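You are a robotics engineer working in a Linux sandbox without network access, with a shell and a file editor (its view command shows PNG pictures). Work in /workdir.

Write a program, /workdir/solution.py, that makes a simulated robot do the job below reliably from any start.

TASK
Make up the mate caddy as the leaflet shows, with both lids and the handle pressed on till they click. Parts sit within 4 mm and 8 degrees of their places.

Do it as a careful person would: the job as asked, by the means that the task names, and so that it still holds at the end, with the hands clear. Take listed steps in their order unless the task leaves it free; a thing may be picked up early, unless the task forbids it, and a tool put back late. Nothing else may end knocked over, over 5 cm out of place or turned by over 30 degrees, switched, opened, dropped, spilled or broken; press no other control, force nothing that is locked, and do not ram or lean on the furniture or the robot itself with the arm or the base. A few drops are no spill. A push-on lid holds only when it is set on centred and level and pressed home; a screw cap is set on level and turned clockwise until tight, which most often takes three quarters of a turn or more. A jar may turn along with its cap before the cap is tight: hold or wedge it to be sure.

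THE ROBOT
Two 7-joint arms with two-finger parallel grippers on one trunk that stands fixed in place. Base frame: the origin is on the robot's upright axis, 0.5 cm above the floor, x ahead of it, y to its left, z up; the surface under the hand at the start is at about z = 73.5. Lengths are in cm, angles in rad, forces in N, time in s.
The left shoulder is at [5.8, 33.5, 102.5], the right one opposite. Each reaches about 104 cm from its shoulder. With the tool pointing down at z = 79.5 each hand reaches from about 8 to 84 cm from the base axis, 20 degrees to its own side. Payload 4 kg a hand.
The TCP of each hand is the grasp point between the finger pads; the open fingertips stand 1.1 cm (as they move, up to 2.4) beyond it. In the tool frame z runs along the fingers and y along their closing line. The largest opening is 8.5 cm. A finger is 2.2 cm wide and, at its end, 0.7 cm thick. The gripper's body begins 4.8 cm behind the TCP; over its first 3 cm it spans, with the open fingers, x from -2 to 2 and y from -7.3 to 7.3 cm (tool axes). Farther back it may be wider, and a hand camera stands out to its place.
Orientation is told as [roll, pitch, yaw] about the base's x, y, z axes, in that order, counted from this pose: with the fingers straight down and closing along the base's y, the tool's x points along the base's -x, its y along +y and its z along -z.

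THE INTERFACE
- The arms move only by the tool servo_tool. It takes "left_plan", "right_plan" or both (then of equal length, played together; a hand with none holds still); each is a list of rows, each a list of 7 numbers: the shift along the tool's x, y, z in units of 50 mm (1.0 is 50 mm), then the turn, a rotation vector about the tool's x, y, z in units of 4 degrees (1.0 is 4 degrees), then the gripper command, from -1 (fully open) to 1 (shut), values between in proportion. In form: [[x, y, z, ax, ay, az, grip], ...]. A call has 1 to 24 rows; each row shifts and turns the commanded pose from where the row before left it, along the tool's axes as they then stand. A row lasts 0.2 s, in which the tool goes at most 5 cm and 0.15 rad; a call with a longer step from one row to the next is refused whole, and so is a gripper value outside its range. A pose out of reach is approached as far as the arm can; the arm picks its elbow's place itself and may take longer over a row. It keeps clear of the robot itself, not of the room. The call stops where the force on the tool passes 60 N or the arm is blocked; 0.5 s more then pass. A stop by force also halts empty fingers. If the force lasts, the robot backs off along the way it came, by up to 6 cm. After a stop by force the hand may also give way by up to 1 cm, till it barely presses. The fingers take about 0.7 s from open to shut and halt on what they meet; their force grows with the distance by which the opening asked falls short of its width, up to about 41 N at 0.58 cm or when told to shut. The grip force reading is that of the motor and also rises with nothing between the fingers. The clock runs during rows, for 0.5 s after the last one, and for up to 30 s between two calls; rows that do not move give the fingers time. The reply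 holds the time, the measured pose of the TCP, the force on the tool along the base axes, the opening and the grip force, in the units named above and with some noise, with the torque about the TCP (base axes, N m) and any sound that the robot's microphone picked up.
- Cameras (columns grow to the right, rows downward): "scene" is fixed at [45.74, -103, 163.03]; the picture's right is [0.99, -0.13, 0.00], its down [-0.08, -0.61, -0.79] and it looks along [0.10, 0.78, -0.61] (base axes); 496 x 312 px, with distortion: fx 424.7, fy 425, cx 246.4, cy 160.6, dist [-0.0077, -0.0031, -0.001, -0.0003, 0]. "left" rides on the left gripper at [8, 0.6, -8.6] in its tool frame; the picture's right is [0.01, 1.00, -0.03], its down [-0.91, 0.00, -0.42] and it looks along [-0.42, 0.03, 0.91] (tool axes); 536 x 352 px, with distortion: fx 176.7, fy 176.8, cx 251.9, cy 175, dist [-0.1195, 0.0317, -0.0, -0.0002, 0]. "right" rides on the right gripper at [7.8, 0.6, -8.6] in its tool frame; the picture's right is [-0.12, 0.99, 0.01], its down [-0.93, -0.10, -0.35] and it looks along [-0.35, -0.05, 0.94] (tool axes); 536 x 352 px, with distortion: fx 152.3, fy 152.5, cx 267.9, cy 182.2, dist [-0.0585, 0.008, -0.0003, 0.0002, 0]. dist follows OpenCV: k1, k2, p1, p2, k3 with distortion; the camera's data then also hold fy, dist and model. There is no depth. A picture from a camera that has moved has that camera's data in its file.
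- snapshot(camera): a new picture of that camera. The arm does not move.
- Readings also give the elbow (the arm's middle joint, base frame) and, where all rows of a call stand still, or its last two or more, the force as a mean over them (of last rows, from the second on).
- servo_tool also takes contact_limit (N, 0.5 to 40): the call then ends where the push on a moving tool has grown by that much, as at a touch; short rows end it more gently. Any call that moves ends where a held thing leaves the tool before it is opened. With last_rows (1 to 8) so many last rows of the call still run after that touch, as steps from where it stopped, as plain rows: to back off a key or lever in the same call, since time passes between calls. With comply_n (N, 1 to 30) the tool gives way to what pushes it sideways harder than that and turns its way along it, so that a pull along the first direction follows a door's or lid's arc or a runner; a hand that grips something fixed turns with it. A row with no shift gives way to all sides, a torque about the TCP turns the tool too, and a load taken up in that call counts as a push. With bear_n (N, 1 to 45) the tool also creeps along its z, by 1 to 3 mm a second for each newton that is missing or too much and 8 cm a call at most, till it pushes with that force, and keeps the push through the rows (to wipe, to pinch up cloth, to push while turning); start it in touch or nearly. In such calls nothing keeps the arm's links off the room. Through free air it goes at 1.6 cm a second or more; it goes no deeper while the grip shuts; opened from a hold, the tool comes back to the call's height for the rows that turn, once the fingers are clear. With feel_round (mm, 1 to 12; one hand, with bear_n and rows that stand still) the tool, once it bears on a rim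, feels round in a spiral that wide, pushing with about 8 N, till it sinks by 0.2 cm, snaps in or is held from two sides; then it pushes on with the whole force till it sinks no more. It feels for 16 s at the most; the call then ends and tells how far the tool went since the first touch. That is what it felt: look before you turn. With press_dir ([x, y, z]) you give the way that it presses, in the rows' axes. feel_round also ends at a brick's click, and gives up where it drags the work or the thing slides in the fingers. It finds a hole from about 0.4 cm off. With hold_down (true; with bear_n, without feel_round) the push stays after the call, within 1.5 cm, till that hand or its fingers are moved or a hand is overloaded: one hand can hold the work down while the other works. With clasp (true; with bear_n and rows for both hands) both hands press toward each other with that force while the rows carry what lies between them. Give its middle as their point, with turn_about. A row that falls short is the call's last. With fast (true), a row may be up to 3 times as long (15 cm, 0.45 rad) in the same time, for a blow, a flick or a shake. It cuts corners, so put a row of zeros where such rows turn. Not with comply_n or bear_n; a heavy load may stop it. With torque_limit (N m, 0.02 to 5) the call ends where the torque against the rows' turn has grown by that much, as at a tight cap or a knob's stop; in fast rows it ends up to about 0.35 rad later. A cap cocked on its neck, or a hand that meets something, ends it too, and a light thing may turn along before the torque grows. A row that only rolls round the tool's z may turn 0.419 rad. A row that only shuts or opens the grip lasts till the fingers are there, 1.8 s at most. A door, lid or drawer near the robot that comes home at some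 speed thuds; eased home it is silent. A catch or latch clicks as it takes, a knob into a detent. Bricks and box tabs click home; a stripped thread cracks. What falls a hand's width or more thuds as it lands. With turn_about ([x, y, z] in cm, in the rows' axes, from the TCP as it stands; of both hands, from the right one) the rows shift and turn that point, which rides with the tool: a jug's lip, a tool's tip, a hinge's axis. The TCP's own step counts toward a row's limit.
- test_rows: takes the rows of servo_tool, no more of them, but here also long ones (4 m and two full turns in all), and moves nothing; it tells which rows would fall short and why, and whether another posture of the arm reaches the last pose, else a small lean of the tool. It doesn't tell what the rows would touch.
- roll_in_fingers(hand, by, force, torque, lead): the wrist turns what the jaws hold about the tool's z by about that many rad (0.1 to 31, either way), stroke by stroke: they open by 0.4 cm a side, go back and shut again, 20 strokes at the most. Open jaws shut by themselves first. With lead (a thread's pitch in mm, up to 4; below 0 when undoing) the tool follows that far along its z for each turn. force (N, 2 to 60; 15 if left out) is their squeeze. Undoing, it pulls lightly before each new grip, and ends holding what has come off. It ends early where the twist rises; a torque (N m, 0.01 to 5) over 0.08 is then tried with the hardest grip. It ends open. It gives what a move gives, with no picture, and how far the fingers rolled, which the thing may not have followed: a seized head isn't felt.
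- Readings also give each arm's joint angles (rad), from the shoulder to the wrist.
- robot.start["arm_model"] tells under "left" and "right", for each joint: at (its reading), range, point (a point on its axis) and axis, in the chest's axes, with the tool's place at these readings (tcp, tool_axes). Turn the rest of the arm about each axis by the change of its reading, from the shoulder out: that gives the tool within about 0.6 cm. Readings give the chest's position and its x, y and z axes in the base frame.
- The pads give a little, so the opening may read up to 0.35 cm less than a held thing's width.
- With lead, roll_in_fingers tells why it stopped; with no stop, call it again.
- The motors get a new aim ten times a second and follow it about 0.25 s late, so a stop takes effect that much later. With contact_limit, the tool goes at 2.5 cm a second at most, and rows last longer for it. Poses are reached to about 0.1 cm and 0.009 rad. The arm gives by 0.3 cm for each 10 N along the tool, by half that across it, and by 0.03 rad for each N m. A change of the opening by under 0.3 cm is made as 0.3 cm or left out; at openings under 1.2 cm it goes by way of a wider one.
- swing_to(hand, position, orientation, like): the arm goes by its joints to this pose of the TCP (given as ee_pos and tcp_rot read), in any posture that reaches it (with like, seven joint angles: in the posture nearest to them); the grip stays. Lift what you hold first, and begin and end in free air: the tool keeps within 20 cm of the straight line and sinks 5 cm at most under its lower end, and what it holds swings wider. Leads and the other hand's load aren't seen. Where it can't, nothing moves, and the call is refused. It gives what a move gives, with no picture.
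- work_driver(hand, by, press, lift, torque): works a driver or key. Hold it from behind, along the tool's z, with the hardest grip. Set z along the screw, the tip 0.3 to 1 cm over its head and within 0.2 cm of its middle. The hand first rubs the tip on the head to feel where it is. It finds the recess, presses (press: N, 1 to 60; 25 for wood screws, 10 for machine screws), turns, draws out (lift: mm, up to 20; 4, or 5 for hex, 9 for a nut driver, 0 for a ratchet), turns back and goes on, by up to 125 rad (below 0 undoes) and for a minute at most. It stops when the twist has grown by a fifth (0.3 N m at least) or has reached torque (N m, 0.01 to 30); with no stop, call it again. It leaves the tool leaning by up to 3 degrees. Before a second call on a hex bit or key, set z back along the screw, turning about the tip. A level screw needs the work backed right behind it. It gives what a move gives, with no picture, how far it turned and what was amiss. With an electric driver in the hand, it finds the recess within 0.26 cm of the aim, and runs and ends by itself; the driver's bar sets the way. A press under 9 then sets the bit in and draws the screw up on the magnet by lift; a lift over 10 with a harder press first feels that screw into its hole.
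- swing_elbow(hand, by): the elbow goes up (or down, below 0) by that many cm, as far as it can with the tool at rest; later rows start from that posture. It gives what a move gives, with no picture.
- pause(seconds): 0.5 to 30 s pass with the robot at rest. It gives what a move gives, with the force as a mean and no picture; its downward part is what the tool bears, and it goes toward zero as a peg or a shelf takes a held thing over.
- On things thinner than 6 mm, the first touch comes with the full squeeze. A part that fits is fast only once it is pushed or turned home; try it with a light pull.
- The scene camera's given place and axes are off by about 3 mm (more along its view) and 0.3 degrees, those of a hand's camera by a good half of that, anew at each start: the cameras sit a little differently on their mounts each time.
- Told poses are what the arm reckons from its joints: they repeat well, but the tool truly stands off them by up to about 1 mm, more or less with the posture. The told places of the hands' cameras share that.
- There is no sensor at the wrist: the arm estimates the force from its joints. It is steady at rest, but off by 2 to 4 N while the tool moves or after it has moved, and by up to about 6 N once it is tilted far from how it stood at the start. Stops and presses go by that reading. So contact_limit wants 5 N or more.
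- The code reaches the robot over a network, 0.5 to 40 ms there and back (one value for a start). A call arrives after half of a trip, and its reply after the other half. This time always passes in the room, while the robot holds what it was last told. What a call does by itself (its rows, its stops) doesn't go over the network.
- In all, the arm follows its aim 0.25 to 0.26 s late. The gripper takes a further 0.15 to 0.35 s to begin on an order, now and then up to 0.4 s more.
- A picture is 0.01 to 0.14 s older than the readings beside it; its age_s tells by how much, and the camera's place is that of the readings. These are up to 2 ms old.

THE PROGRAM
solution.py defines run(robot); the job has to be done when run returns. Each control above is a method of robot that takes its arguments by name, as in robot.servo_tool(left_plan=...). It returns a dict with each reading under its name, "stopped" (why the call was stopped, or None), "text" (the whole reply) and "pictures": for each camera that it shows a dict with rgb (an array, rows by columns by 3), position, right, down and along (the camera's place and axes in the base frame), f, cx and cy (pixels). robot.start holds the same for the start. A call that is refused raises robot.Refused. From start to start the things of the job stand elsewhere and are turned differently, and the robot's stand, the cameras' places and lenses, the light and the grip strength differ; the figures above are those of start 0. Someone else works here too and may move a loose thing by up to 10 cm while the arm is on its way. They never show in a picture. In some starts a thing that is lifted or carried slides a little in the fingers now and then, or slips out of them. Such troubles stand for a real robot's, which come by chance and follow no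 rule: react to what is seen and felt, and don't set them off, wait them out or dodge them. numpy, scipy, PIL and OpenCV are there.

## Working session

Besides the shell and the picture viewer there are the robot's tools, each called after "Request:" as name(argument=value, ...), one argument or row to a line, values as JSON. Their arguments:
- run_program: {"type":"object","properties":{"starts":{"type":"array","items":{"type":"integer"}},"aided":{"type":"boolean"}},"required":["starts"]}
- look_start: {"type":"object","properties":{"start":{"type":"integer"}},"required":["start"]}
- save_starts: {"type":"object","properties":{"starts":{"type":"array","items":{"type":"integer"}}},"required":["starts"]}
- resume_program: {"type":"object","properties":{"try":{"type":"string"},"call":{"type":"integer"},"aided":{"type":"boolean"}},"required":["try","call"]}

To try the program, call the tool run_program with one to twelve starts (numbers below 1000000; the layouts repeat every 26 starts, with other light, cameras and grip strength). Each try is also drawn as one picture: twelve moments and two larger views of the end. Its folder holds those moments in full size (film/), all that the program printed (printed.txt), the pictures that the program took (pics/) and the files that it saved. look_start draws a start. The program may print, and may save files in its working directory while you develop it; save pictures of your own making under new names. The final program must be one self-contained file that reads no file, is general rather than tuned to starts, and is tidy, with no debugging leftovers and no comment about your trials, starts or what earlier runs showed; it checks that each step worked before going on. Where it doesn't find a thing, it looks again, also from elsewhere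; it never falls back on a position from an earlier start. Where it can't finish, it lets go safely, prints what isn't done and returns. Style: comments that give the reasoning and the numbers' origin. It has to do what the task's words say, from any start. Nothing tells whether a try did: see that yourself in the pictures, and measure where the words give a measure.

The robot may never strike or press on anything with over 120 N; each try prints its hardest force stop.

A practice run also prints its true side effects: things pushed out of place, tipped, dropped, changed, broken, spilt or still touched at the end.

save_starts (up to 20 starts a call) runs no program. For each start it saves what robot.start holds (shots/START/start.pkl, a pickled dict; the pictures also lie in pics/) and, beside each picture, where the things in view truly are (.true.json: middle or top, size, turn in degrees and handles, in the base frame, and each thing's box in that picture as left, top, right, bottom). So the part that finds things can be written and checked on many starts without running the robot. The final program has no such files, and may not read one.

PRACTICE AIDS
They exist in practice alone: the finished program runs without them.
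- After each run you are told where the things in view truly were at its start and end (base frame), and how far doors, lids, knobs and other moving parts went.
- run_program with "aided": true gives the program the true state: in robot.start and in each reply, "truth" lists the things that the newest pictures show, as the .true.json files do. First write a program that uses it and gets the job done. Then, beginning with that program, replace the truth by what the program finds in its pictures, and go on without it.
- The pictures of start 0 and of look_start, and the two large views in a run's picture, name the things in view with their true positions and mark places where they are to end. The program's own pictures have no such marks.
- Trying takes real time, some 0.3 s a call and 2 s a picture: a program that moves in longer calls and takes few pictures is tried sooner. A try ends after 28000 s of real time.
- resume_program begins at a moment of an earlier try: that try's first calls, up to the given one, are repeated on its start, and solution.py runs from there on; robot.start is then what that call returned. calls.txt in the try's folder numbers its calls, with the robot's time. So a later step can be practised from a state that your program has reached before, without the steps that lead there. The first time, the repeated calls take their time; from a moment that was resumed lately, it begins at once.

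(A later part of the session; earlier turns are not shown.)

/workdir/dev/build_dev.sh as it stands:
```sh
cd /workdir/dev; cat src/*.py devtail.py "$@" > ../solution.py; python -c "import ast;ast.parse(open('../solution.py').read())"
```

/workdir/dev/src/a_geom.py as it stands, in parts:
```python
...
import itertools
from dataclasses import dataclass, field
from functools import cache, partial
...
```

```bash
cd /workdir/dev; sed -n 103,147p src/e_plan.py; sed -i 's/^from dataclasses import/from contextlib import suppress\nfrom dataclasses import/' src/a_geom.py; head -5 src/a_geom.py; sh build_dev.sh; python -m pyflakes ../solution.py 2>&1 | head; cat ed.py lab.py
```

```text
@dataclass
class Step:
    """How one part goes into the caddy; lengths at scale 1."""
    seat: np.ndarray  # its origin in the box's axes
    entry: float  # how far above that it begins to go in
    grasps: Callable
    spare: float  # by how much the jaws open wider than it, to take it
    stand_off: float  # how far the hand backs away till the tips are clear of it
    guide: str = ""  # the part that it goes into, if not the box itself
    clicks: bool = False


def tin_step(well):
    return Step(np.array([well[0], 0, FLOOR]), WALL - FLOOR,
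                partial(round_grasps, holds=[(6.2, 1.4, 5.2)], lying_hold=(5.8, 1.1, 5.2)), 2.0, 5.0, "well plate")


def lid_step(well, tin):
    return Step(np.array([well[0], 0, FLOOR + TIN_HEIGHT - PLUG]), PLUG + 0.5,
                partial(round_grasps, holds=[(2.1, 0.65, 1.55)]), 1.8, 4.0, tin, clicks=True)


# In the leaflet's order: the plate, with its large well at the tube's end; the
# green tin in the far well and the white one in the middle; their lids; the
# gourd in the large well; the bombilla in the tube; the handle.
STEPS = {
    "well plate": Step(LEDGE * UP, 6.0 - LEDGE, plate_grasps, 1.5, 5.0),
    "yerba tin": tin_step(WELLS[0]),
    "sugar tin": tin_step(WELLS[1]),
    "yerba tin lid": lid_step(WELLS[0], "yerba tin"),
    "sugar tin lid": lid_step(WELLS[1], "sugar tin"),
    "mate gourd": Step(np.array([WELLS[2][0], 0, FLOOR]), WALL - FLOOR,
                       partial(round_grasps, holds=[(6.8, 1.1, 5.0)], lying_hold=(6.6, 1.1, 5.0)),
                       2.2, 4.5, "well plate"),
    "bombilla": Step(TUBE + FLOOR * UP, 6.0 - FLOOR,
                     partial(round_grasps, holds=[(10.8, 1.2, 1.28), (14.2, 1.2, 0.76)],
                             lying_hold=(10.75, 0.48, 1.28)), 1.8, 8.0),
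    "caddy handle": Step(SOCKET_FLOOR * UP, WALL - SOCKET_FLOOR, handle_grasps, 2.2, 5.0, clicks=True),
}
HOVER = 1.0  # cm between a part and its opening while they are lined up
LIFT = 2.0  # cm by which a part is first raised
BLOCKED = 1e5  # the cost of a way that touches something


import copy
import itertools
from contextlib import suppress
from dataclasses import dataclass, field
from functools import cache, partial
python3.13: No module named pyflakes
def sub(f,a,b,n=1):
    f='/workdir/dev/'+f; s=open(f).read(); assert a in s,(f,a[:80]); assert n==0 or s.count(a)==n,(f,s.count(a),a[:80]); open(f,'w').write(s.replace(a,b))
def between(f,a,b,new):
    f='/workdir/dev/'+f; s=open(f).read(); i=s.index(a); j=s.index(b,i) if b else len(s); open(f,'w').write(s[:i]+new+s[j:])
import sys,pickle,glob,time,types,os
sys.path.insert(0,'/workdir/dev')
from mont import *
for _f in sorted(glob.glob('/workdir/dev/src/*.py')): exec(compile(open(_f).read(),_f,'exec'))
exec(open('/workdir/dev/devtail.py').read().split('class Spy')[0])
np.set_printoptions(precision=2,suppress=True,linewidth=200)
class Rec:
    def __init__(s,d):
        if isinstance(d,int): d=sorted(glob.glob(f'/workdir/runs/01[2367]_start{d}'))[-1]
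        elif not d.startswith('/'): d='/workdir/runs/'+d
        s.L=pickle.load(open(d+'/log.pkl','rb'))
        s.link=Link(types.SimpleNamespace(start=s.L[0]['reply'])); s.arms=[Arm(s.link,'left'),Arm(s.link,'right')]
        s.cams={n:Camera(*((.17,.003) if n!='scene' else (.4,.006))) for n in('left','right','scene')}
        s.T=s.L[9]['T']; s.sc=true_scale(s.T); s.table=s.T['mate caddy box']['foot_top_z'][0]
    def view(s,i):
        e=s.L[i]; s.link.readings=e['readings']
        return View(s.cams[e['name']],e['reply']['pictures'][e['name']],np.vstack([a.balls() for a in s.arms]))
def base(v,S=2):
    im=gam(cv2.resize(np.clip(v.rgb,0,255).astype(np.uint8)[:,:,::-1],None,fx=S,fy=S,interpolation=cv2.INTER_CUBIC))
    m=cv2.resize(np.isfinite(v.arm_range).astype(np.uint8)*(v.arm_range<1e9),None,fx=2*S,fy=2*S,interpolation=cv2.INTER_NEAREST)
    cv2.drawContours(im,cv2.findContours(m,cv2.RETR_LIST,cv2.CHAIN_APPROX_NONE)[0],-1,(255,0,255),1)
    return im
def base(v,S=2):
    im=gam(cv2.resize(np.clip(v.rgb,0,255).astype(np.uint8)[:,:,::-1],None,fx=S,fy=S,interpolation=cv2.INTER_CUBIC))
    return im
def draw(v,things,S=2,blockers=None,im=None):
    if im is None: im=base(v,S)
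    for t in things:
        for m in match(t,[v],FINE,things if blockers is None else blockers):
            for p,f in zip(v.project(m.points)[0],m.found()):
                cv2.circle(im,tuple((((p+.5)*S-.5)*16).astype(int).tolist()),16 if S>1 else 8,(0,255,0) if f>.25 else (0,0,255),-1,cv2.LINE_AA,4)
    return im
def crop(v,t,im,S,size=420):
    p,ok=v.project(t.skin(t.pose)); p=np.clip(p,0,v.size); lo,hi=p.min(0),p.max(0); c=(lo+hi)/2; h=(hi-lo).max()*.58
    k=size/(2*h*S); M=np.array([[k,0,size/2-k*c[0]*S],[0,k,size/2-k*c[1]*S]]); return cv2.warpAffine(im,M,(size,size),flags=cv2.INTER_AREA)
def zoom(v,t,blockers,size=420,also=()):
    p,ok=v.project(t.skin(t.pose)); p=np.clip(p,0,v.size); lo,hi=p.min(0),p.max(0); c=(lo+hi)/2; k=size/(max((hi-lo).max(),10)*1.2)
    M=np.array([[k,0,size/2-k*c[0]],[0,k,size/2-k*c[1]]]); im=gam(cv2.warpAffine(np.clip(v.rgb,0,255).astype(np.uint8)[:,:,::-1].copy(),M,(size,size),flags=cv2.INTER_CUBIC))
    for u in (t,*also):
      for m in match(u,[v],FINE,blockers):
        for p,f in zip(v.project(m.points)[0],m.found()):
            cv2.circle(im,tuple(((M@np.r_[p,1])*16).astype(int).tolist()),14,(0,255,0) if f>.25 else (0,0,255),-1,cv2.LINE_AA,4)
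    return im
def true_things(r,T):
    out={}
    for n,sh in SH.items():
        if n in T and n!='leaflet':
            t=Thing(n,sh); t.scale=r.sc; t.pose=true_pose(T[n],r.sc); out[n]=t
    return out
def calibrated(st):
    r=Rec(st); TT=true_things(r,r.T); V=[r.view(i) for i in range(1,14)]
    for n,t in TT.items():
        s=fit(t,V,Belief(t.pose,1,(.2,.2,.2) if n=='well plate' else (1e-4,1e-4,.2)),blockers=list(TT.values())); t.pose=s.pose; t.sup=s.support
    calibrate([t for n,t in TT.items() if n!='parts board'],V)
    return r,TT,V
```

Request:
run_program(
  starts=[16,17,8,28],
  aided=true,
)

```text
start 16: the program ran to its end; ended at 645 s after 453 calls; force stops 0; side effects: none; picture: runs/019_start16/film.png
truly, at the start (base frame, cm): mate caddy box middle [67.5, 3.4, 77.7], turned -135.0 degrees; well plate middle [71.0, 32.8, 76.9], turned 63.0 degrees; yerba tin middle [47.4, 0.9, 78.5], turned -59.0 degrees; sugar tin middle [47.2, 30.1, 78.5], turned 175.0 degrees; mate gourd middle [81.0, 28.2, 78.5], turned -137.0 degrees; bombilla middle [59.7, -35.4, 83.2], turned 179.0 degrees; yerba tin lid middle [50.5, -14.7, 76.2], turned -92.0 degrees; sugar tin lid middle [84.6, -28.4, 76.2], turned -107.0 degrees; caddy handle middle [65.6, -36.6, 83.9], turned 124.0 degrees
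truly, at the end (base frame, cm): mate caddy box middle [68.2, 4.0, 77.7], turned -134.0 degrees; well plate middle [68.9, 3.3, 78.5], turned -134.0 degrees; yerba tin middle [73.7, 8.3, 79.3], turned -44.0 degrees; sugar tin middle [69.1, 3.6, 79.3], turned 162.0 degrees; mate gourd middle [64.4, -1.2, 79.3], turned -139.0 degrees; bombilla middle [59.5, 1.9, 82.8], turned -146.0 degrees; yerba tin lid middle [73.7, 8.3, 83.5], turned -61.0 degrees; sugar tin lid middle [69.1, 3.6, 83.5], turned -78.0 degrees; caddy handle middle [68.9, 3.3, 84.1], turned -134.0 degrees

start 17: the program ran to its end; ended at 527 s after 396 calls; force stops 0; side effects: none; picture: runs/019_start17/film.png
truly, at the start (base frame, cm): mate caddy box middle [57.7, -8.2, 76.8], turned -89.0 degrees; well plate middle [77.4, 20.5, 75.3], turned -84.0 degrees; yerba tin middle [52.0, 28.9, 77.6], turned -161.0 degrees; sugar tin middle [43.3, -9.2, 77.6], turned -21.0 degrees; mate gourd middle [60.0, 15.5, 77.6], turned -83.0 degrees; bombilla middle [55.6, -37.3, 82.6], turned -58.0 degrees; yerba tin lid middle [32.2, -32.2, 75.2], turned -92.0 degrees; sugar tin lid middle [76.4, -2.6, 75.2], turned -72.0 degrees; caddy handle middle [62.8, -38.5, 83.3], turned 77.0 degrees
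truly, at the end (base frame, cm): mate caddy box middle [57.3, -8.2, 76.8], turned -89.0 degrees; well plate middle [58.4, -8.1, 77.6], turned -89.0 degrees; yerba tin middle [58.3, -0.9, 78.4], turned 168.0 degrees; sugar tin middle [58.5, -7.8, 78.4], turned -34.0 degrees; mate gourd middle [58.5, -15.0, 78.4], turned -115.0 degrees; bombilla middle [52.3, -16.5, 82.2], turned -28.0 degrees; yerba tin lid middle [58.3, -0.9, 82.9], turned -62.0 degrees; sugar tin lid middle [58.5, -7.8, 82.9], turned -70.0 degrees; caddy handle middle [58.3, -8.2, 83.5], turned 91.0 degrees

start 8: the program ran to its end; ended at 625 s after 494 calls; force stops 0; side effects: none; picture: runs/019_start8/film.png
truly, at the start (base frame, cm): mate caddy box middle [48.9, 10.6, 77.8], turned -33.0 degrees; well plate middle [72.5, 32.4, 77.2], turned -90.0 degrees; yerba tin middle [80.4, 2.4, 78.7], turned 91.0 degrees; sugar tin middle [58.9, 40.5, 78.7], turned 109.0 degrees; mate gourd middle [36.0, 30.8, 78.7], turned 93.0 degrees; bombilla middle [60.7, -34.2, 83.5], turned -57.0 degrees; yerba tin lid middle [72.8, 11.8, 76.3], turned -2.0 degrees; sugar tin lid middle [51.1, -10.4, 76.3], turned -156.0 degrees; caddy handle middle [66.7, -31.4, 84.2], turned -65.0 degrees
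truly, at the end (base frame, cm): mate caddy box middle [48.8, 10.4, 77.8], turned -33.0 degrees; well plate middle [49.3, 11.2, 78.7], turned -33.0 degrees; yerba tin middle [43.4, 15.0, 79.4], turned 153.0 degrees; sugar tin middle [49.0, 11.5, 79.4], turned 75.0 degrees; mate gourd middle [54.8, 7.6, 79.4], turned 66.0 degrees; bombilla middle [52.7, 1.9, 83.1], turned -9.0 degrees; yerba tin lid middle [43.4, 15.0, 83.8], turned -6.0 degrees; sugar tin lid middle [49.0, 11.5, 83.8], turned -143.0 degrees; caddy handle middle [49.3, 11.2, 84.4], turned -33.0 degrees

start 28: the program ran to its end; ended at 522 s after 392 calls; force stops 0; side effects: none; picture: runs/019_start28/film.png
truly, at the start (base frame, cm): mate caddy box middle [65.7, -6.4, 76.6], turned -17.0 degrees; well plate middle [73.2, 23.0, 75.0], turned -52.0 degrees; yerba tin middle [41.7, 29.8, 77.5], turned 72.0 degrees; sugar tin middle [67.7, 4.3, 77.5], turned -156.0 degrees; mate gourd middle [38.8, 12.5, 77.5], turned -110.0 degrees; bombilla middle [72.6, -38.1, 82.7], turned 78.0 degrees; yerba tin lid middle [52.7, -33.3, 75.0], turned -78.0 degrees; sugar tin lid middle [63.5, -43.1, 75.0], turned 171.0 degrees; caddy handle middle [78.4, -35.8, 83.5], turned 121.0 degrees; parts board middle [78.5, -37.7, 76.2], turned -69.0 degrees
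truly, at the end (base frame, cm): mate caddy box middle [65.7, -6.4, 76.6], turned -17.0 degrees; well plate middle [66.1, -5.3, 77.5], turned -17.0 degrees; yerba tin middle [58.8, -3.0, 78.4], turned 42.0 degrees; sugar tin middle [65.8, -5.1, 78.4], turned -167.0 degrees; mate gourd middle [73.1, -7.3, 78.4], turned -142.0 degrees; bombilla middle [72.6, -13.9, 82.3], turned 87.0 degrees; yerba tin lid middle [58.8, -3.0, 83.1], turned -52.0 degrees; sugar tin lid middle [65.8, -5.1, 83.1], turned -162.0 degrees; caddy handle middle [66.1, -5.3, 83.7], turned 163.0 degrees
```

```bash
cd /workdir; cat > dev/sum.sh <<'E'
for d in /workdir/runs/$1_*; do echo "### $(basename $d)"; grep -E "BIGERR|UNSEEN|RESULT.*False|REFUSED|Traceback|Error|MOVED|^END|^Not done|^The caddy|^[a-z ]+: |== (find|set_down)|RECOVER|thud|left the tool" $d/printed.txt | cut -c1-190; done
E
sh dev/sum.sh 019
```

```text
### 019_start16
      MOVED mate caddy box [67.5, 3.4, 77.7] -135.0 0 -> [67.7, 3.6, 77.7] -134.0 0
      MOVED mate caddy box [67.6, 3.5, 77.7] -134.0 0 -> [67.8, 3.7, 77.7] -134.0 0
      MOVED well plate [68.4, 2.8, 78.5] -134.0 0 -> [68.6, 3.1, 78.6] -134.0 0
      MOVED well plate [68.6, 3.1, 78.6] -134.0 0 -> [68.5, 3.1, 83.0] -134.0 1
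      insp [31] well plate: UNSEEN 0.05(465) d 0.00 err [-0.27 -0.41 -4.36] lean 0.2/1 dyaw -0.7 BIGERR cpu 0.1
RESULT well plate False seen [0.5  0.06 0.02] 0.2 true [ 0.09 -0.05  4.47] 1
      MOVED well plate [68.5, 3.1, 83.0] -134.0 1 -> [68.0, 2.6, 79.8] -138.0 0
RESULT well plate False seen [ 0.73 -0.02  1.18] 0.3 true [ 0.79 -0.06  1.27] 0
well plate: it doesn't sit as it should
== find well plate
      RECOVER [39] well plate: 0.49(1556)/0.49 d 0.22 err [0.06 0.05 0.08] lean 0.2/0 dyaw -0.2 cpu 1.5
      insp [107] sugar tin: 0.29(101) d 0.18 err [-0.3   0.14  0.11] lean 3.3/0 BIGERR cpu 0.0
      MOVED bombilla [59.2, 1.7, 82.8] -145.0 1 -> [59.4, 1.9, 82.8] -146.0 3
RESULT sugar tin False seen [-0.02 -0.29  0.3 ] 2.2 true [ 0.01 -0.05  0.03] 0
Not done: sugar tin
END real 713 cpu 103
### 019_start17
      MOVED ribbed rest [77.6, 20.4, 74.7] -84.0 0 -> [77.6, 20.9, 74.7] -84.0 0
      track [103] bombilla: 0.17(246)/0.22 d 0.96 err [-0.32  0.25 -0.26] lean 3.6/0 BIGERR cpu 0.2
      track [105] bombilla: 0.17(226)/0.23 d 0.24 err [-0.33  0.35 -0.15] lean 3.6/0 BIGERR cpu 0.2
      track [107] bombilla: 0.22(238)/0.19 d 0.20 err [-0.29  0.26 -0.19] lean 4.3/0 BIGERR cpu 0.2
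      track [109] bombilla: 0.22(194)/0.23 d 0.20 err [-0.23  0.2  -0.24] lean 5.0/0 BIGERR cpu 0.2
      MOVED mate caddy box [57.7, -8.2, 76.8] -89.0 0 -> [57.3, -8.2, 76.8] -89.0 0
      MOVED well plate [58.7, -8.1, 77.6] -89.0 0 -> [58.4, -8.1, 77.6] -89.0 0
      MOVED yerba tin [58.7, -0.9, 78.4] 168.0 0 -> [58.3, -0.9, 78.4] 168.0 0
      MOVED sugar tin [58.8, -7.8, 78.4] -34.0 0 -> [58.5, -7.8, 78.4] -34.0 0
      MOVED mate gourd [58.8, -15.0, 78.4] -115.0 0 -> [58.5, -15.0, 78.4] -115.0 0
      MOVED bombilla [52.7, -16.5, 82.2] -28.0 0 -> [52.3, -16.5, 82.2] -28.0 0
      MOVED yerba tin lid [58.7, -0.9, 82.9] -62.0 0 -> [58.3, -0.9, 82.9] -62.0 0
      MOVED sugar tin lid [58.8, -7.8, 82.9] -70.0 0 -> [58.5, -7.8, 82.9] -70.0 0
      MOVED caddy handle [58.7, -8.2, 83.5] 91.0 0 -> [58.3, -8.2, 83.5] 91.0 0
The caddy is made up.
END real 610 cpu 94
### 019_start28
      insp [133] yerba tin: 0.31(217) d 0.48 err [-0.25  0.27  0.25] lean 2.0/0 BIGERR cpu 0.1
RESULT yerba tin False seen [-0.24  0.35  0.35] 2.0 true [0.08 0.16 0.05] 0
Not done: yerba tin
END real 600 cpu 87
### 019_start8
   #81 148.8 servo_t l n=13 [62.17, 19.65, 84.41] F [-1.3, 0.9, -0.3] w 0.0 q [0.5, 0.8, 0.4, 1.3, -0.4, 1.1, -0.5] left joints allow a turn about the tool's z of: [4.363, -2.967] | stopped 
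well plate: it slipped out of the fingers
== find well plate
      RECOVER [29] well plate: 0.02(1273)/0.37 d 8.73 err [-0.12 -0.04 -0.02] lean 0.1/0 dyaw 0.3 cpu 1.2
      side [31] sugar tin lid: UNSEEN 0.06(82)/0.15 d 0.00 err [0.01 0.01 0.13] lean 0.0/0 cpu 0.2
bombilla: the arm didn't get there
== set_down bombilla
== find bombilla
      RECOVER [122] bombilla: 0.00(0)/0.20 d 29.79 err [-14.69  20.67  -0.72] lean 85.9/0 BIGERR cpu 0.3
      track [124] bombilla: 0.14(213)/0.08 d 0.18 err [-14.63  20.65  -0.68] lean 85.5/0 BIGERR cpu 0.2
      track [126] bombilla: 0.18(147)/0.17 d 0.08 err [-14.67  20.68  -0.7 ] lean 85.5/0 BIGERR cpu 0.2
      track [128] bombilla: 0.15(174)/0.17 d 0.12 err [-14.65  20.64  -0.68] lean 85.4/0 BIGERR cpu 0.2
bombilla: the fingers didn't get it
== find bombilla
      RECOVER [132] bombilla: 0.02(442)/0.34 d 29.60 err [-0.03 -0.03  0.02] lean 0.5/0 cpu 0.9
      MOVED bombilla [52.8, 2.0, 83.1] -10.0 0 -> [53.0, 2.3, 83.1] -9.0 2
      MOVED bombilla [53.0, 2.3, 83.1] -9.0 2 -> [52.8, 2.1, 83.1] -9.0 0
      MOVED well plate [49.5, 11.4, 78.7] -33.0 0 -> [49.3, 11.2, 78.7] -33.0 0
      MOVED yerba tin [43.6, 15.2, 79.4] 152.0 0 -> [43.4, 15.0, 79.4] 153.0 0
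      MOVED sugar tin [49.2, 11.7, 79.4] 75.0 0 -> [49.0, 11.5, 79.4] 75.0 0
      MOVED yerba tin lid [43.6, 15.2, 83.8] -6.0 0 -> [43.4, 15.0, 83.8] -6.0 0
      MOVED sugar tin lid [49.2, 11.7, 83.8] -143.0 0 -> [49.0, 11.5, 83.8] -143.0 0
      MOVED caddy handle [49.4, 11.5, 84.4] -33.0 0 -> [49.3, 11.2, 84.4] -33.0 0
      insp [164] yerba tin: 0.23(203) d 0.58 err [0.09 0.13 0.37] lean 0.9/0 BIGERR cpu 0.1
The caddy is made up.
END real 672 cpu 86
```

View /workdir/runs/019_start16/film.png

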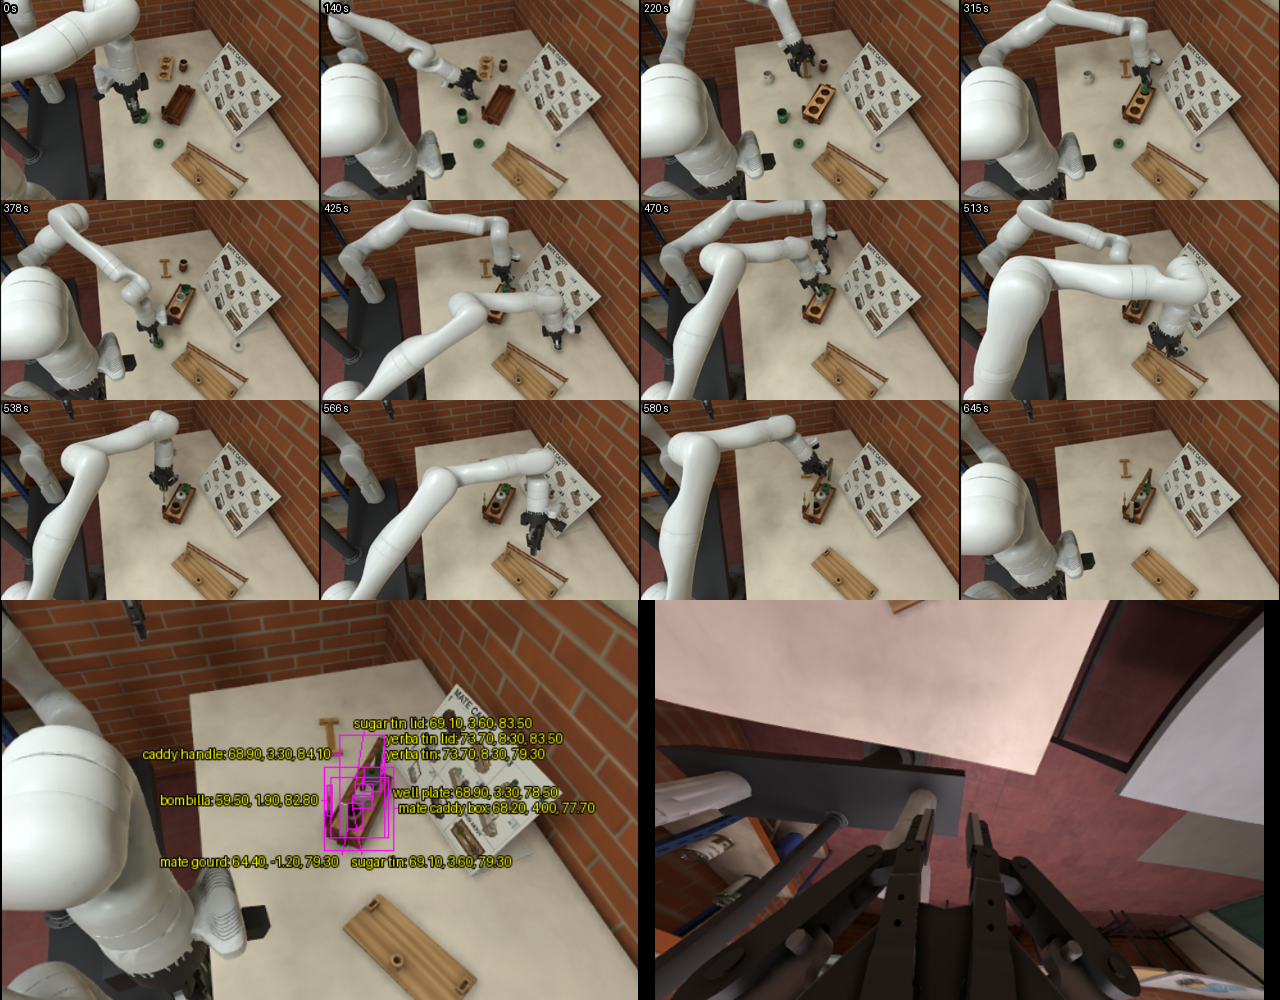

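```bash
cd /workdir; sed 's/left joints allow[^|]*//; s/right joints allow[^|]*//' runs/019_start16/printed.txt | awk '/SURVEY/,/take yerba tin/' | cut -c1-220
```

```text
SURVEY table 74.91 scale 0.917
   stock yerba tin err [0.02 0.09 0.04] lean 0.0/0
   stock mate caddy box err [-0.    0.03 -0.03] lean 0.0/0 dyaw -0.0
   stock mate gourd err [0.08 0.12 0.03] lean 0.0/0
   stock parts board err [-0.03  0.21 -0.23] lean 0.0/0 dyaw 0.5
   stock leaflet err [-1.92  0.11  0.13] lean 0.0/0 dyaw -0.5 
   stock well plate err [0.08 0.08 0.01] lean 0.3/0 dyaw 0.0
   stock sugar tin err [ 0.09  0.23 -0.12] lean 0.0/0
   stock yerba tin lid err [-0.04  0.05  0.  ] lean 0.0/0
   stock sugar tin lid err [0.03 0.04 0.14] lean 0.0/0
   stock caddy handle err [-0.01  0.07 -0.07] lean 0.0/0 dyaw 0.2
   stock bombilla err [-0.04  0.06 -0.04] lean 0.5/0
PLAN well plate left [38.0] lean 0 0 cost 0.83 final True  cpu 0.0
== take well plate
   #62 150.8 servo_t l n=24 [63.36, 16.55, 102.57] F [-0.7, 0.3, -0.2] w 3.16 q [0.7, 0.4, 0.5, 1.5, -0.2, 0.8, 1.0] 
   #63 156.1 servo_t l n=24 [69.55, 29.49, 100.57] F [1.8, -0.2, -1.7] w 3.16 q [0.4, 0.8, 1.0, 0.9, -0.7, 1.5, -1.2] 
   #64 158.8 servo_t l n=11 [72.4, 35.46, 91.78] F [-0.2, 0.6, -0.9] w 3.16 q [0.3, 1.1, 1.1, 0.7, -0.9, 1.6, -2.3] 
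   #65 161.4 swing_e l n=0 [72.41, 35.45, 91.81] F [0.1, 0.7, -1.0] w 3.16 q [0.3, 1.1, 1.1, 0.7, -0.9, 1.6, -2.3] left hand out of reach, approached as far as the arm can: row 1
   #66 162.2 servo_t l n=1 [72.41, 35.45, 91.81] F [0.1, 0.9, -1.0] w 3.16 q [0.3, 1.1, 1.1, 0.7, -0.9, 1.6, -2.3] 
      track [19] well plate: 0.46(778)/0.46 d 0.16 err [ 0.01 -0.02  0.09] lean 0.2/0 dyaw 0.1 cpu 0.4
   #69 164.4 servo_t l n=5 [72.43, 35.41, 83.8] F [-0.1, 0.9, -1.3] w 3.16 q [0.3, 1.2, 1.0, 0.8, -0.9, 1.5, -2.2] 
   #70 166.7 swing_e l n=0 [72.43, 35.47, 83.8] F [0.0, -0.3, 0.2] w 3.16 q [0.1, 1.0, 0.3, 0.8, -0.2, 1.3, -2.5] left hand out of reach, approached as far as the arm can: row 1
   #71 167.4 servo_t l n=1 [72.41, 35.46, 83.79] F [0.1, -0.2, 0.3] w 3.16 q [0.1, 1.0, 0.3, 0.8, -0.2, 1.3, -2.5] 
      track [21] well plate: 0.44(715)/0.44 d 0.09 err [0.04 0.02 0.08] lean 0.2/0 dyaw -0.0 cpu 0.4
   #74 168.8 servo_t l n=1 [72.38, 35.33, 82.8] F [-0.3, 1.2, 0.2] w 3.16 q [0.1, 1.1, 0.3, 0.8, -0.2, 1.3, -2.5] 
   #75 170.9 servo_t l n=8 cont=7 [72.3, 35.36, 78.72] F [-1.0, 0.5, -0.1] w 3.16 q [0.1, 1.1, 0.3, 0.9, -0.2, 1.2, -2.5] 
   #76 171.7 servo_t l n=1 [72.33, 35.38, 78.76] F [-1.0, 0.4, -0.1] w 3.16 q [0.1, 1.1, 0.3, 0.9, -0.2, 1.2, -2.5] 
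      track [23] well plate: 0.39(590)/0.39 d 0.11 err [0.02 0.04 0.13] lean 0.2/0 dyaw -0.0 cpu 0.4
   #79 173.4 servo_t l n=1 [72.33, 35.39, 78.75] F [-0.9, 0.4, -0.3] w 1.87 q [0.1, 1.1, 0.3, 0.9, -0.2, 1.2, -2.5] 
   #80 174.6 servo_t l n=1 [72.33, 35.39, 78.75] F [-0.7, 0.4, -0.5] w 1.63 q [0.1, 1.1, 0.3, 0.9, -0.2, 1.2, -2.5] 
   #81 175.7 servo_t l n=3 [72.38, 35.33, 80.81] F [0.1, -0.7, 0.0] w 1.63 q [0.1, 1.1, 0.3, 0.8, -0.2, 1.2, -2.5] 
   #82 176.4 servo_t l n=1 [72.38, 35.32, 80.78] F [0.1, -0.7, 0.2] w 1.63 q [0.1, 1.1, 0.3, 0.8, -0.2, 1.2, -2.5] 
      load [25] well plate: 0.46(579)/0.46 d 0.13 err [0.   0.01 0.13] lean 0.3/0 dyaw -0.4 cpu 0.3
== insert well plate
   #85 182.5 servo_t l n=24 [62.79, 7.43, 85.89] F [-0.1, 1.2, -1.2] w 1.63 q [0.3, 0.9, -0.4, 1.0, 0.4, 1.2, -0.4] 
   #86 184.0 servo_t l n=5 [66.07, 0.69, 85.89] F [0.4, 0.4, -1.3] w 1.63 q [0.4, 1.1, -0.5, 0.7, 0.4, 1.4, 0.1] 
   #87 184.8 servo_t l n=1 [66.09, 0.71, 85.93] F [0.2, 0.2, -1.0] w 1.63 q [0.4, 1.1, -0.5, 0.7, 0.4, 1.4, 0.1] 
      load [27] well plate: 0.46(479)/0.46 d 0.17 err [ 0.06 -0.08  0.15] lean 0.8/1 dyaw 0.3 cpu 0.3
      track [27] mate caddy box: 0.35(837)/0.35 d 0.11 err [0.02 0.02 0.06] lean 0.0/0 dyaw 0.1 cpu 0.7
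   #90 187.3 servo_t l n=3 [66.17, 0.78, 83.45] F [0.4, 1.1, 0.0] w 1.63 q [0.4, 1.1, -0.5, 0.7, 0.4, 1.4, 0.1] 
   #91 188.0 servo_t l n=1 [66.17, 0.76, 83.47] F [0.4, 1.0, 0.0] w 1.63 q [0.4, 1.1, -0.5, 0.7, 0.4, 1.4, 0.1] 
      load [29] well plate: 0.47(478)/0.47 d 0.08 err [-0.   -0.04  0.11] lean 0.3/0 dyaw 0.2 cpu 0.3
      track [29] mate caddy box: 0.31(733)/0.31 d 0.07 err [0.   0.02 0.  ] lean 0.0/0 dyaw 0.1 cpu 0.6
   #94 190.0 servo_t l n=1 [66.2, 0.77, 82.97] F [0.8, 0.4, -1.1] w 1.63 q [0.4, 1.2, -0.5, 0.7, 0.4, 1.4, 0.1] 
   #95 190.7 servo_t l n=1 [66.22, 0.72, 82.98] F [0.3, -0.4, -1.1] w 1.63 q [0.4, 1.2, -0.5, 0.7, 0.4, 1.4, 0.1] 
   #96 191.4 servo_t l n=1 [66.14, 0.79, 83.01] F [0.0, 0.1, -0.9] w 1.63 q [0.4, 1.2, -0.5, 0.7, 0.4, 1.4, 0.1] 
   #97 193.6 servo_t l n=8 cont=8 [66.2, 0.68, 80.4] F [-1.9, 3.0, 5.5] w 1.63 q [0.3, 1.2, -0.5, 0.7, 0.5, 1.3, 0.1] 
   #98 195.2 servo_t l n=1 [66.19, 0.68, 80.4] F [-0.5, 1.3, -1.3] w 1.63 q [0.3, 1.2, -0.5, 0.7, 0.5, 1.3, 0.1] 
   #99 196.6 servo_t l n=1 [66.25, 0.76, 80.4] F [-0.3, 2.3, -1.3] w 1.63 q [0.3, 1.2, -0.5, 0.7, 0.5, 1.3, 0.1] 
      MOVED mate caddy box [67.5, 3.4, 77.7] -135.0 0 -> [67.7, 3.6, 77.7] -134.0 0
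   #100 197.8 servo_t l n=1 [66.19, 0.64, 80.4] F [-0.2, 1.6, -1.5] w 1.9 q [0.3, 1.2, -0.5, 0.7, 0.5, 1.3, 0.1] 
   #101 198.9 servo_t l n=1 [66.17, 0.61, 80.39] F [-0.5, 0.7, -1.5] w 2.65 q [0.3, 1.2, -0.5, 0.7, 0.5, 1.3, 0.1] 
      MOVED mate caddy box [67.6, 3.5, 77.7] -134.0 0 -> [67.8, 3.7, 77.7] -134.0 0
      MOVED well plate [68.4, 2.8, 78.5] -134.0 0 -> [68.6, 3.1, 78.6] -134.0 0
   #102 200.5 servo_t l n=5 [66.12, 0.66, 84.89] F [-0.4, -0.2, -1.6] w 2.65 q [0.4, 1.1, -0.5, 0.7, 0.5, 1.4, 0.1] 
      MOVED well plate [68.6, 3.1, 78.6] -134.0 0 -> [68.5, 3.1, 83.0] -134.0 1
   #103 201.2 servo_t l n=1 [66.13, 0.68, 84.88] F [-0.3, -0.2, -1.3] w 2.65 q [0.4, 1.1, -0.5, 0.7, 0.5, 1.4, 0.1] 
      track [31] mate caddy box: 0.29(881)/0.29 d 0.57 err [-0.06 -0.04  0.1 ] lean 0.0/0 dyaw -0.3 cpu 0.7
      insp [31] well plate: UNSEEN 0.05(465) d 0.00 err [-0.27 -0.41 -4.36] lean 0.2/1 dyaw -0.7 BIGERR cpu 0.1
RESULT well plate False seen [0.5  0.06 0.02] 0.2 true [ 0.09 -0.05  4.47] 1
   #106 204.1 servo_t l n=7 [66.38, 8.75, 98.81] F [-1.1, 1.3, -0.6] w 8.53 q [0.1, 0.9, -0.6, 0.8, 0.2, 1.4, 0.1] 
      MOVED well plate [68.5, 3.1, 83.0] -134.0 1 -> [68.0, 2.6, 79.8] -138.0 0
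   #107 204.9 servo_t l n=1 [66.41, 8.78, 98.76] F [-0.3, 0.8, -0.5] w 8.53 q [0.1, 0.9, -0.6, 0.8, 0.2, 1.5, 0.1] 
   #109 209.5 servo_t l n=20 [59.79, 1.45, 97.87] F [0.0, 0.4, -1.3] w 8.53 q [0.4, 0.7, -0.6, 1.3, 0.9, 1.2, 0.9] 
   #110 210.2 servo_t l n=1 [59.82, 1.46, 97.83] F [0.1, 0.1, -1.6] w 8.53 q [0.4, 0.7, -0.6, 1.3, 0.9, 1.2, 0.9] 
   #112 215.6 servo_t l n=24 [61.98, 6.15, 98.13] F [-0.1, 0.9, -0.8] w 8.53 q [0.2, 0.5, -0.3, 1.4, 0.2, 0.8, -1.1] 
   #113 219.2 servo_t l n=15 [63.32, 8.96, 98.1] F [-1.4, 1.5, -0.4] w 8.53 q [0.2, 0.6, -0.1, 1.4, -0.3, 0.8, -2.2] 
   #114 219.9 servo_t l n=1 [63.32, 8.97, 98.12] F [-1.2, 1.6, -0.6] w 8.53 q [0.2, 0.6, -0.1, 1.4, -0.3, 0.8, -2.2] 
      track [35] mate caddy box: 0.25(2292)/0.26 d 0.19 err [0.03 0.03 0.01] lean 0.0/0 dyaw -0.6 cpu 1.7
      insp [35] well plate: 0.49(1408) d 1.29 err [ 0.09  0.04 -0.09] lean 0.3/0 dyaw 0.0 cpu 0.3
RESULT well plate False seen [ 0.73 -0.02  1.18] 0.3 true [ 0.79 -0.06  1.27] 0
well plate: it doesn't sit as it should
== find well plate
   #117 224.4 servo_t l n=9 [63.05, 0.48, 95.55] F [0.8, 1.4, -1.2] w 8.53 q [0.6, 0.8, 0.0, 1.1, 0.1, 1.1, -2.2] 
   #118 225.1 servo_t l n=1 [63.01, 0.45, 95.56] F [0.4, 1.6, -1.4] w 8.53 q [0.6, 0.8, 0.0, 1.1, 0.1, 1.1, -2.2] 
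   #120 230.6 servo_t l n=24 [60.43, -4.22, 93.59] F [0.1, 0.8, -0.2] w 8.53 q [0.8, 1.0, -0.2, 0.7, 0.6, 1.6, -0.4] 
   #121 231.3 servo_t l n=1 [60.45, -4.2, 93.63] F [0.1, 0.7, -0.3] w 8.53 q [0.8, 1.0, -0.2, 0.7, 0.6, 1.6, -0.4] 
   #123 236.7 servo_t l n=24 [56.27, -0.93, 93.61] F [0.2, 0.9, -2.4] w 8.53 q [0.7, 0.7, -0.4, 1.5, 1.1, 1.1, 0.9] 
   #124 237.4 servo_t l n=1 [56.12, -0.78, 92.2] F [0.9, -0.8, -1.3] w 8.53 q [0.7, 0.7, -0.4, 1.6, 1.2, 1.1, 0.9] 
   #125 238.2 servo_t l n=1 [56.11, -0.77, 92.19] F [1.2, -0.7, -1.4] w 8.53 q [0.7, 0.7, -0.4, 1.6, 1.2, 1.1, 0.9] 
      RECOVER [39] well plate: 0.49(1556)/0.49 d 0.22 err [0.06 0.05 0.08] lean 0.2/0 dyaw -0.2 cpu 1.5
PLAN well plate right [38.0] lean 0 0 cost 0.18 final True  cpu 0.0
== take well plate
   #128 245.2 servo_t l n=24 [32.03, 35.93, 107.68] F [-0.3, 0.7, 0.2] w 8.53 q [-0.1, -0.2, -0.0, 1.9, 0.0, 1.3, 0.5] 
   #129 246.5 servo_t l n=4 [27.99, 42.01, 115.55] F [-0.7, 0.4, -0.8] w 8.53 q [-0.2, -0.2, 0.1, 1.7, 0.0, 1.7, 0.3] 
   #130 251.6 servo_t r n=23 [65.56, 0.39, 94.69] F [-0.7, -1.6, 0.8] w 3.09 q [0.6, 1.1, 0.6, 0.4, -0.6, 1.7, -1.2] 
   #131 252.4 servo_t r n=1 [65.48, 0.51, 94.58] F [-1.0, -1.6, 0.4] w 3.09 q [0.6, 1.1, 0.6, 0.4, -0.6, 1.7, -1.2] 
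      track [41] well plate: 0.59(762)/0.59 d 0.12 err [ 0.01 -0.02  0.07] lean 0.4/0 dyaw -0.4 cpu 0.4
   #134 254.4 servo_t r n=4 [65.89, 0.63, 86.69] F [0.0, -1.5, -0.9] w 3.09 q [0.7, 1.1, 0.7, 0.6, -0.6, 1.5, -1.2] 
   #135 255.1 servo_t r n=1 [65.85, 0.63, 86.64] F [0.1, -1.2, -1.3] w 3.09 q [0.7, 1.1, 0.7, 0.6, -0.6, 1.5, -1.2] 
      track [43] well plate: 0.54(622)/0.55 d 0.04 err [-0.   -0.02  0.07] lean 0.2/0 dyaw -0.4 cpu 0.4
   #138 256.5 servo_t r n=1 [65.75, 0.66, 85.61] F [-1.1, -1.0, -1.5] w 3.09 q [0.7, 1.1, 0.7, 0.6, -0.6, 1.5, -1.1] 
   #139 258.7 servo_t r n=8 cont=7 [65.84, 0.73, 81.74] F [0.9, -0.6, 0.3] w 3.09 q [0.7, 1.2, 0.6, 0.7, -0.6, 1.4, -1.1] 
   #140 259.4 servo_t r n=1 [65.86, 0.71, 81.79] F [0.8, -0.6, 0.3] w 3.09 q [0.7, 1.2, 0.6, 0.7, -0.6, 1.4, -1.1] 
      track [45] well plate: 0.53(484)/0.53 d 0.05 err [ 0.   -0.04  0.08] lean 0.1/0 dyaw -0.4 cpu 0.3
   #143 261.1 servo_t r n=1 [65.86, 0.71, 81.79] F [0.8, -0.6, 0.3] w 1.87 q [0.7, 1.2, 0.6, 0.7, -0.6, 1.4, -1.1] 
   #144 262.3 servo_t r n=1 [65.85, 0.7, 81.79] F [0.7, -0.8, 0.4] w 1.63 q [0.7, 1.2, 0.6, 0.7, -0.6, 1.4, -1.1] 
   #145 263.4 servo_t r n=3 [65.85, 0.64, 83.87] F [-1.0, 0.0, -2.1] w 1.63 q [0.7, 1.1, 0.6, 0.7, -0.6, 1.4, -1.1] 
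   #146 264.1 servo_t r n=1 [65.82, 0.67, 83.76] F [-1.0, 0.0, -2.2] w 1.63 q [0.7, 1.1, 0.6, 0.7, -0.6, 1.4, -1.1] 
      load [47] well plate: 0.54(463)/0.54 d 0.12 err [-0.06 -0.03  0.03] lean 0.0/0 dyaw -0.2 cpu 0.3
== insert well plate
   #149 265.9 servo_t r n=3 [66.53, 1.04, 86.14] F [0.0, -0.6, -0.7] w 1.63 q [0.7, 1.2, 0.6, 0.6, -0.6, 1.5, -1.1] 
   #150 266.6 servo_t r n=1 [66.56, 1.07, 86.16] F [0.2, -0.9, -0.8] w 1.63 q [0.7, 1.2, 0.6, 0.6, -0.6, 1.5, -1.1] 
      load [49] well plate: 0.52(483)/0.52 d 0.06 err [-0.01 -0.06  0.04] lean 0.1/0 dyaw -0.0 cpu 0.3
      track [49] mate caddy box: 0.35(852)/0.35 d 0.17 err [0.05 0.   0.04] lean 0.0/0 dyaw -0.2 cpu 0.7
   #153 269.0 servo_t r n=3 [66.59, 1.17, 83.71] F [0.5, -1.5, 0.0] w 1.63 q [0.7, 1.2, 0.6, 0.6, -0.6, 1.5, -1.1] 
   #154 269.8 servo_t r n=1 [66.59, 1.17, 83.69] F [0.5, -1.5, -0.1] w 1.63 q [0.7, 1.2, 0.6, 0.6, -0.6, 1.5, -1.1] 
      load [51] well plate: 0.53(478)/0.53 d 0.06 err [-0.04 -0.1   0.03] lean 0.1/0 dyaw -0.1 cpu 0.3
      track [51] mate caddy box: 0.31(746)/0.31 d 0.04 err [0.07 0.   0.01] lean 0.0/0 dyaw -0.2 cpu 0.7
   #157 271.7 servo_t r n=1 [66.57, 1.08, 83.18] F [-0.2, -2.4, -0.7] w 1.63 q [0.7, 1.2, 0.6, 0.6, -0.6, 1.5, -1.1] 
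   #158 274.2 servo_t r n=8 cont=8 [66.59, 1.13, 80.5] F [-1.2, -1.7, 1.0] w 1.63 q [0.7, 1.2, 0.6, 0.6, -0.6, 1.4, -1.1] | stopped in row 8 (right hand): TOUCH
   #159 275.4 servo_t r n=1 [66.59, 1.13, 80.5] F [-1.2, -1.5, 0.5] w 1.63 q [0.7, 1.2, 0.6, 0.6, -0.6, 1.4, -1.1] 
   #160 276.8 servo_t r n=1 [66.58, 1.12, 80.49] F [-1.0, -1.5, 0.6] w 1.67 q [0.7, 1.2, 0.6, 0.6, -0.6, 1.4, -1.1] 
   #161 278.0 servo_t r n=1 [66.58, 1.12, 80.49] F [-0.9, -1.4, 0.6] w 1.97 q [0.7, 1.2, 0.6, 0.6, -0.6, 1.4, -1.1] 
   #162 279.1 servo_t r n=1 [66.58, 1.11, 80.5] F [-0.9, -1.5, 0.6] w 2.69 q [0.7, 1.2, 0.6, 0.6, -0.6, 1.4, -1.1] 
   #163 280.7 servo_t r n=5 [66.62, 1.09, 85.53] F [-1.1, -0.2, 0.1] w 2.69 q [0.7, 1.2, 0.6, 0.6, -0.6, 1.5, -1.1] 
   #164 281.4 servo_t r n=1 [66.58, 1.13, 85.51] F [-1.2, -0.1, 0.3] w 2.69 q [0.7, 1.2, 0.6, 0.6, -0.6, 1.5, -1.1] 
      track [53] mate caddy box: 0.40(888)/0.41 d 0.03 err [-0.03 -0.1   0.04] lean 0.0/0 dyaw -0.3 cpu 0.7
      insp [53] well plate: 0.60(502) d 0.09 err [-0.02 -0.02  0.07] lean 0.3/0 dyaw 0.7 cpu 0.1
RESULT well plate True seen [-0.05 -0.02 -0.  ] 0.3 true [ 0.02  0.02 -0.03] 0
PLAN yerba tin left [0.0, 0.17] lean 10 10 cost 0.48 final True  cpu 0.1
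== take yerba tin
```

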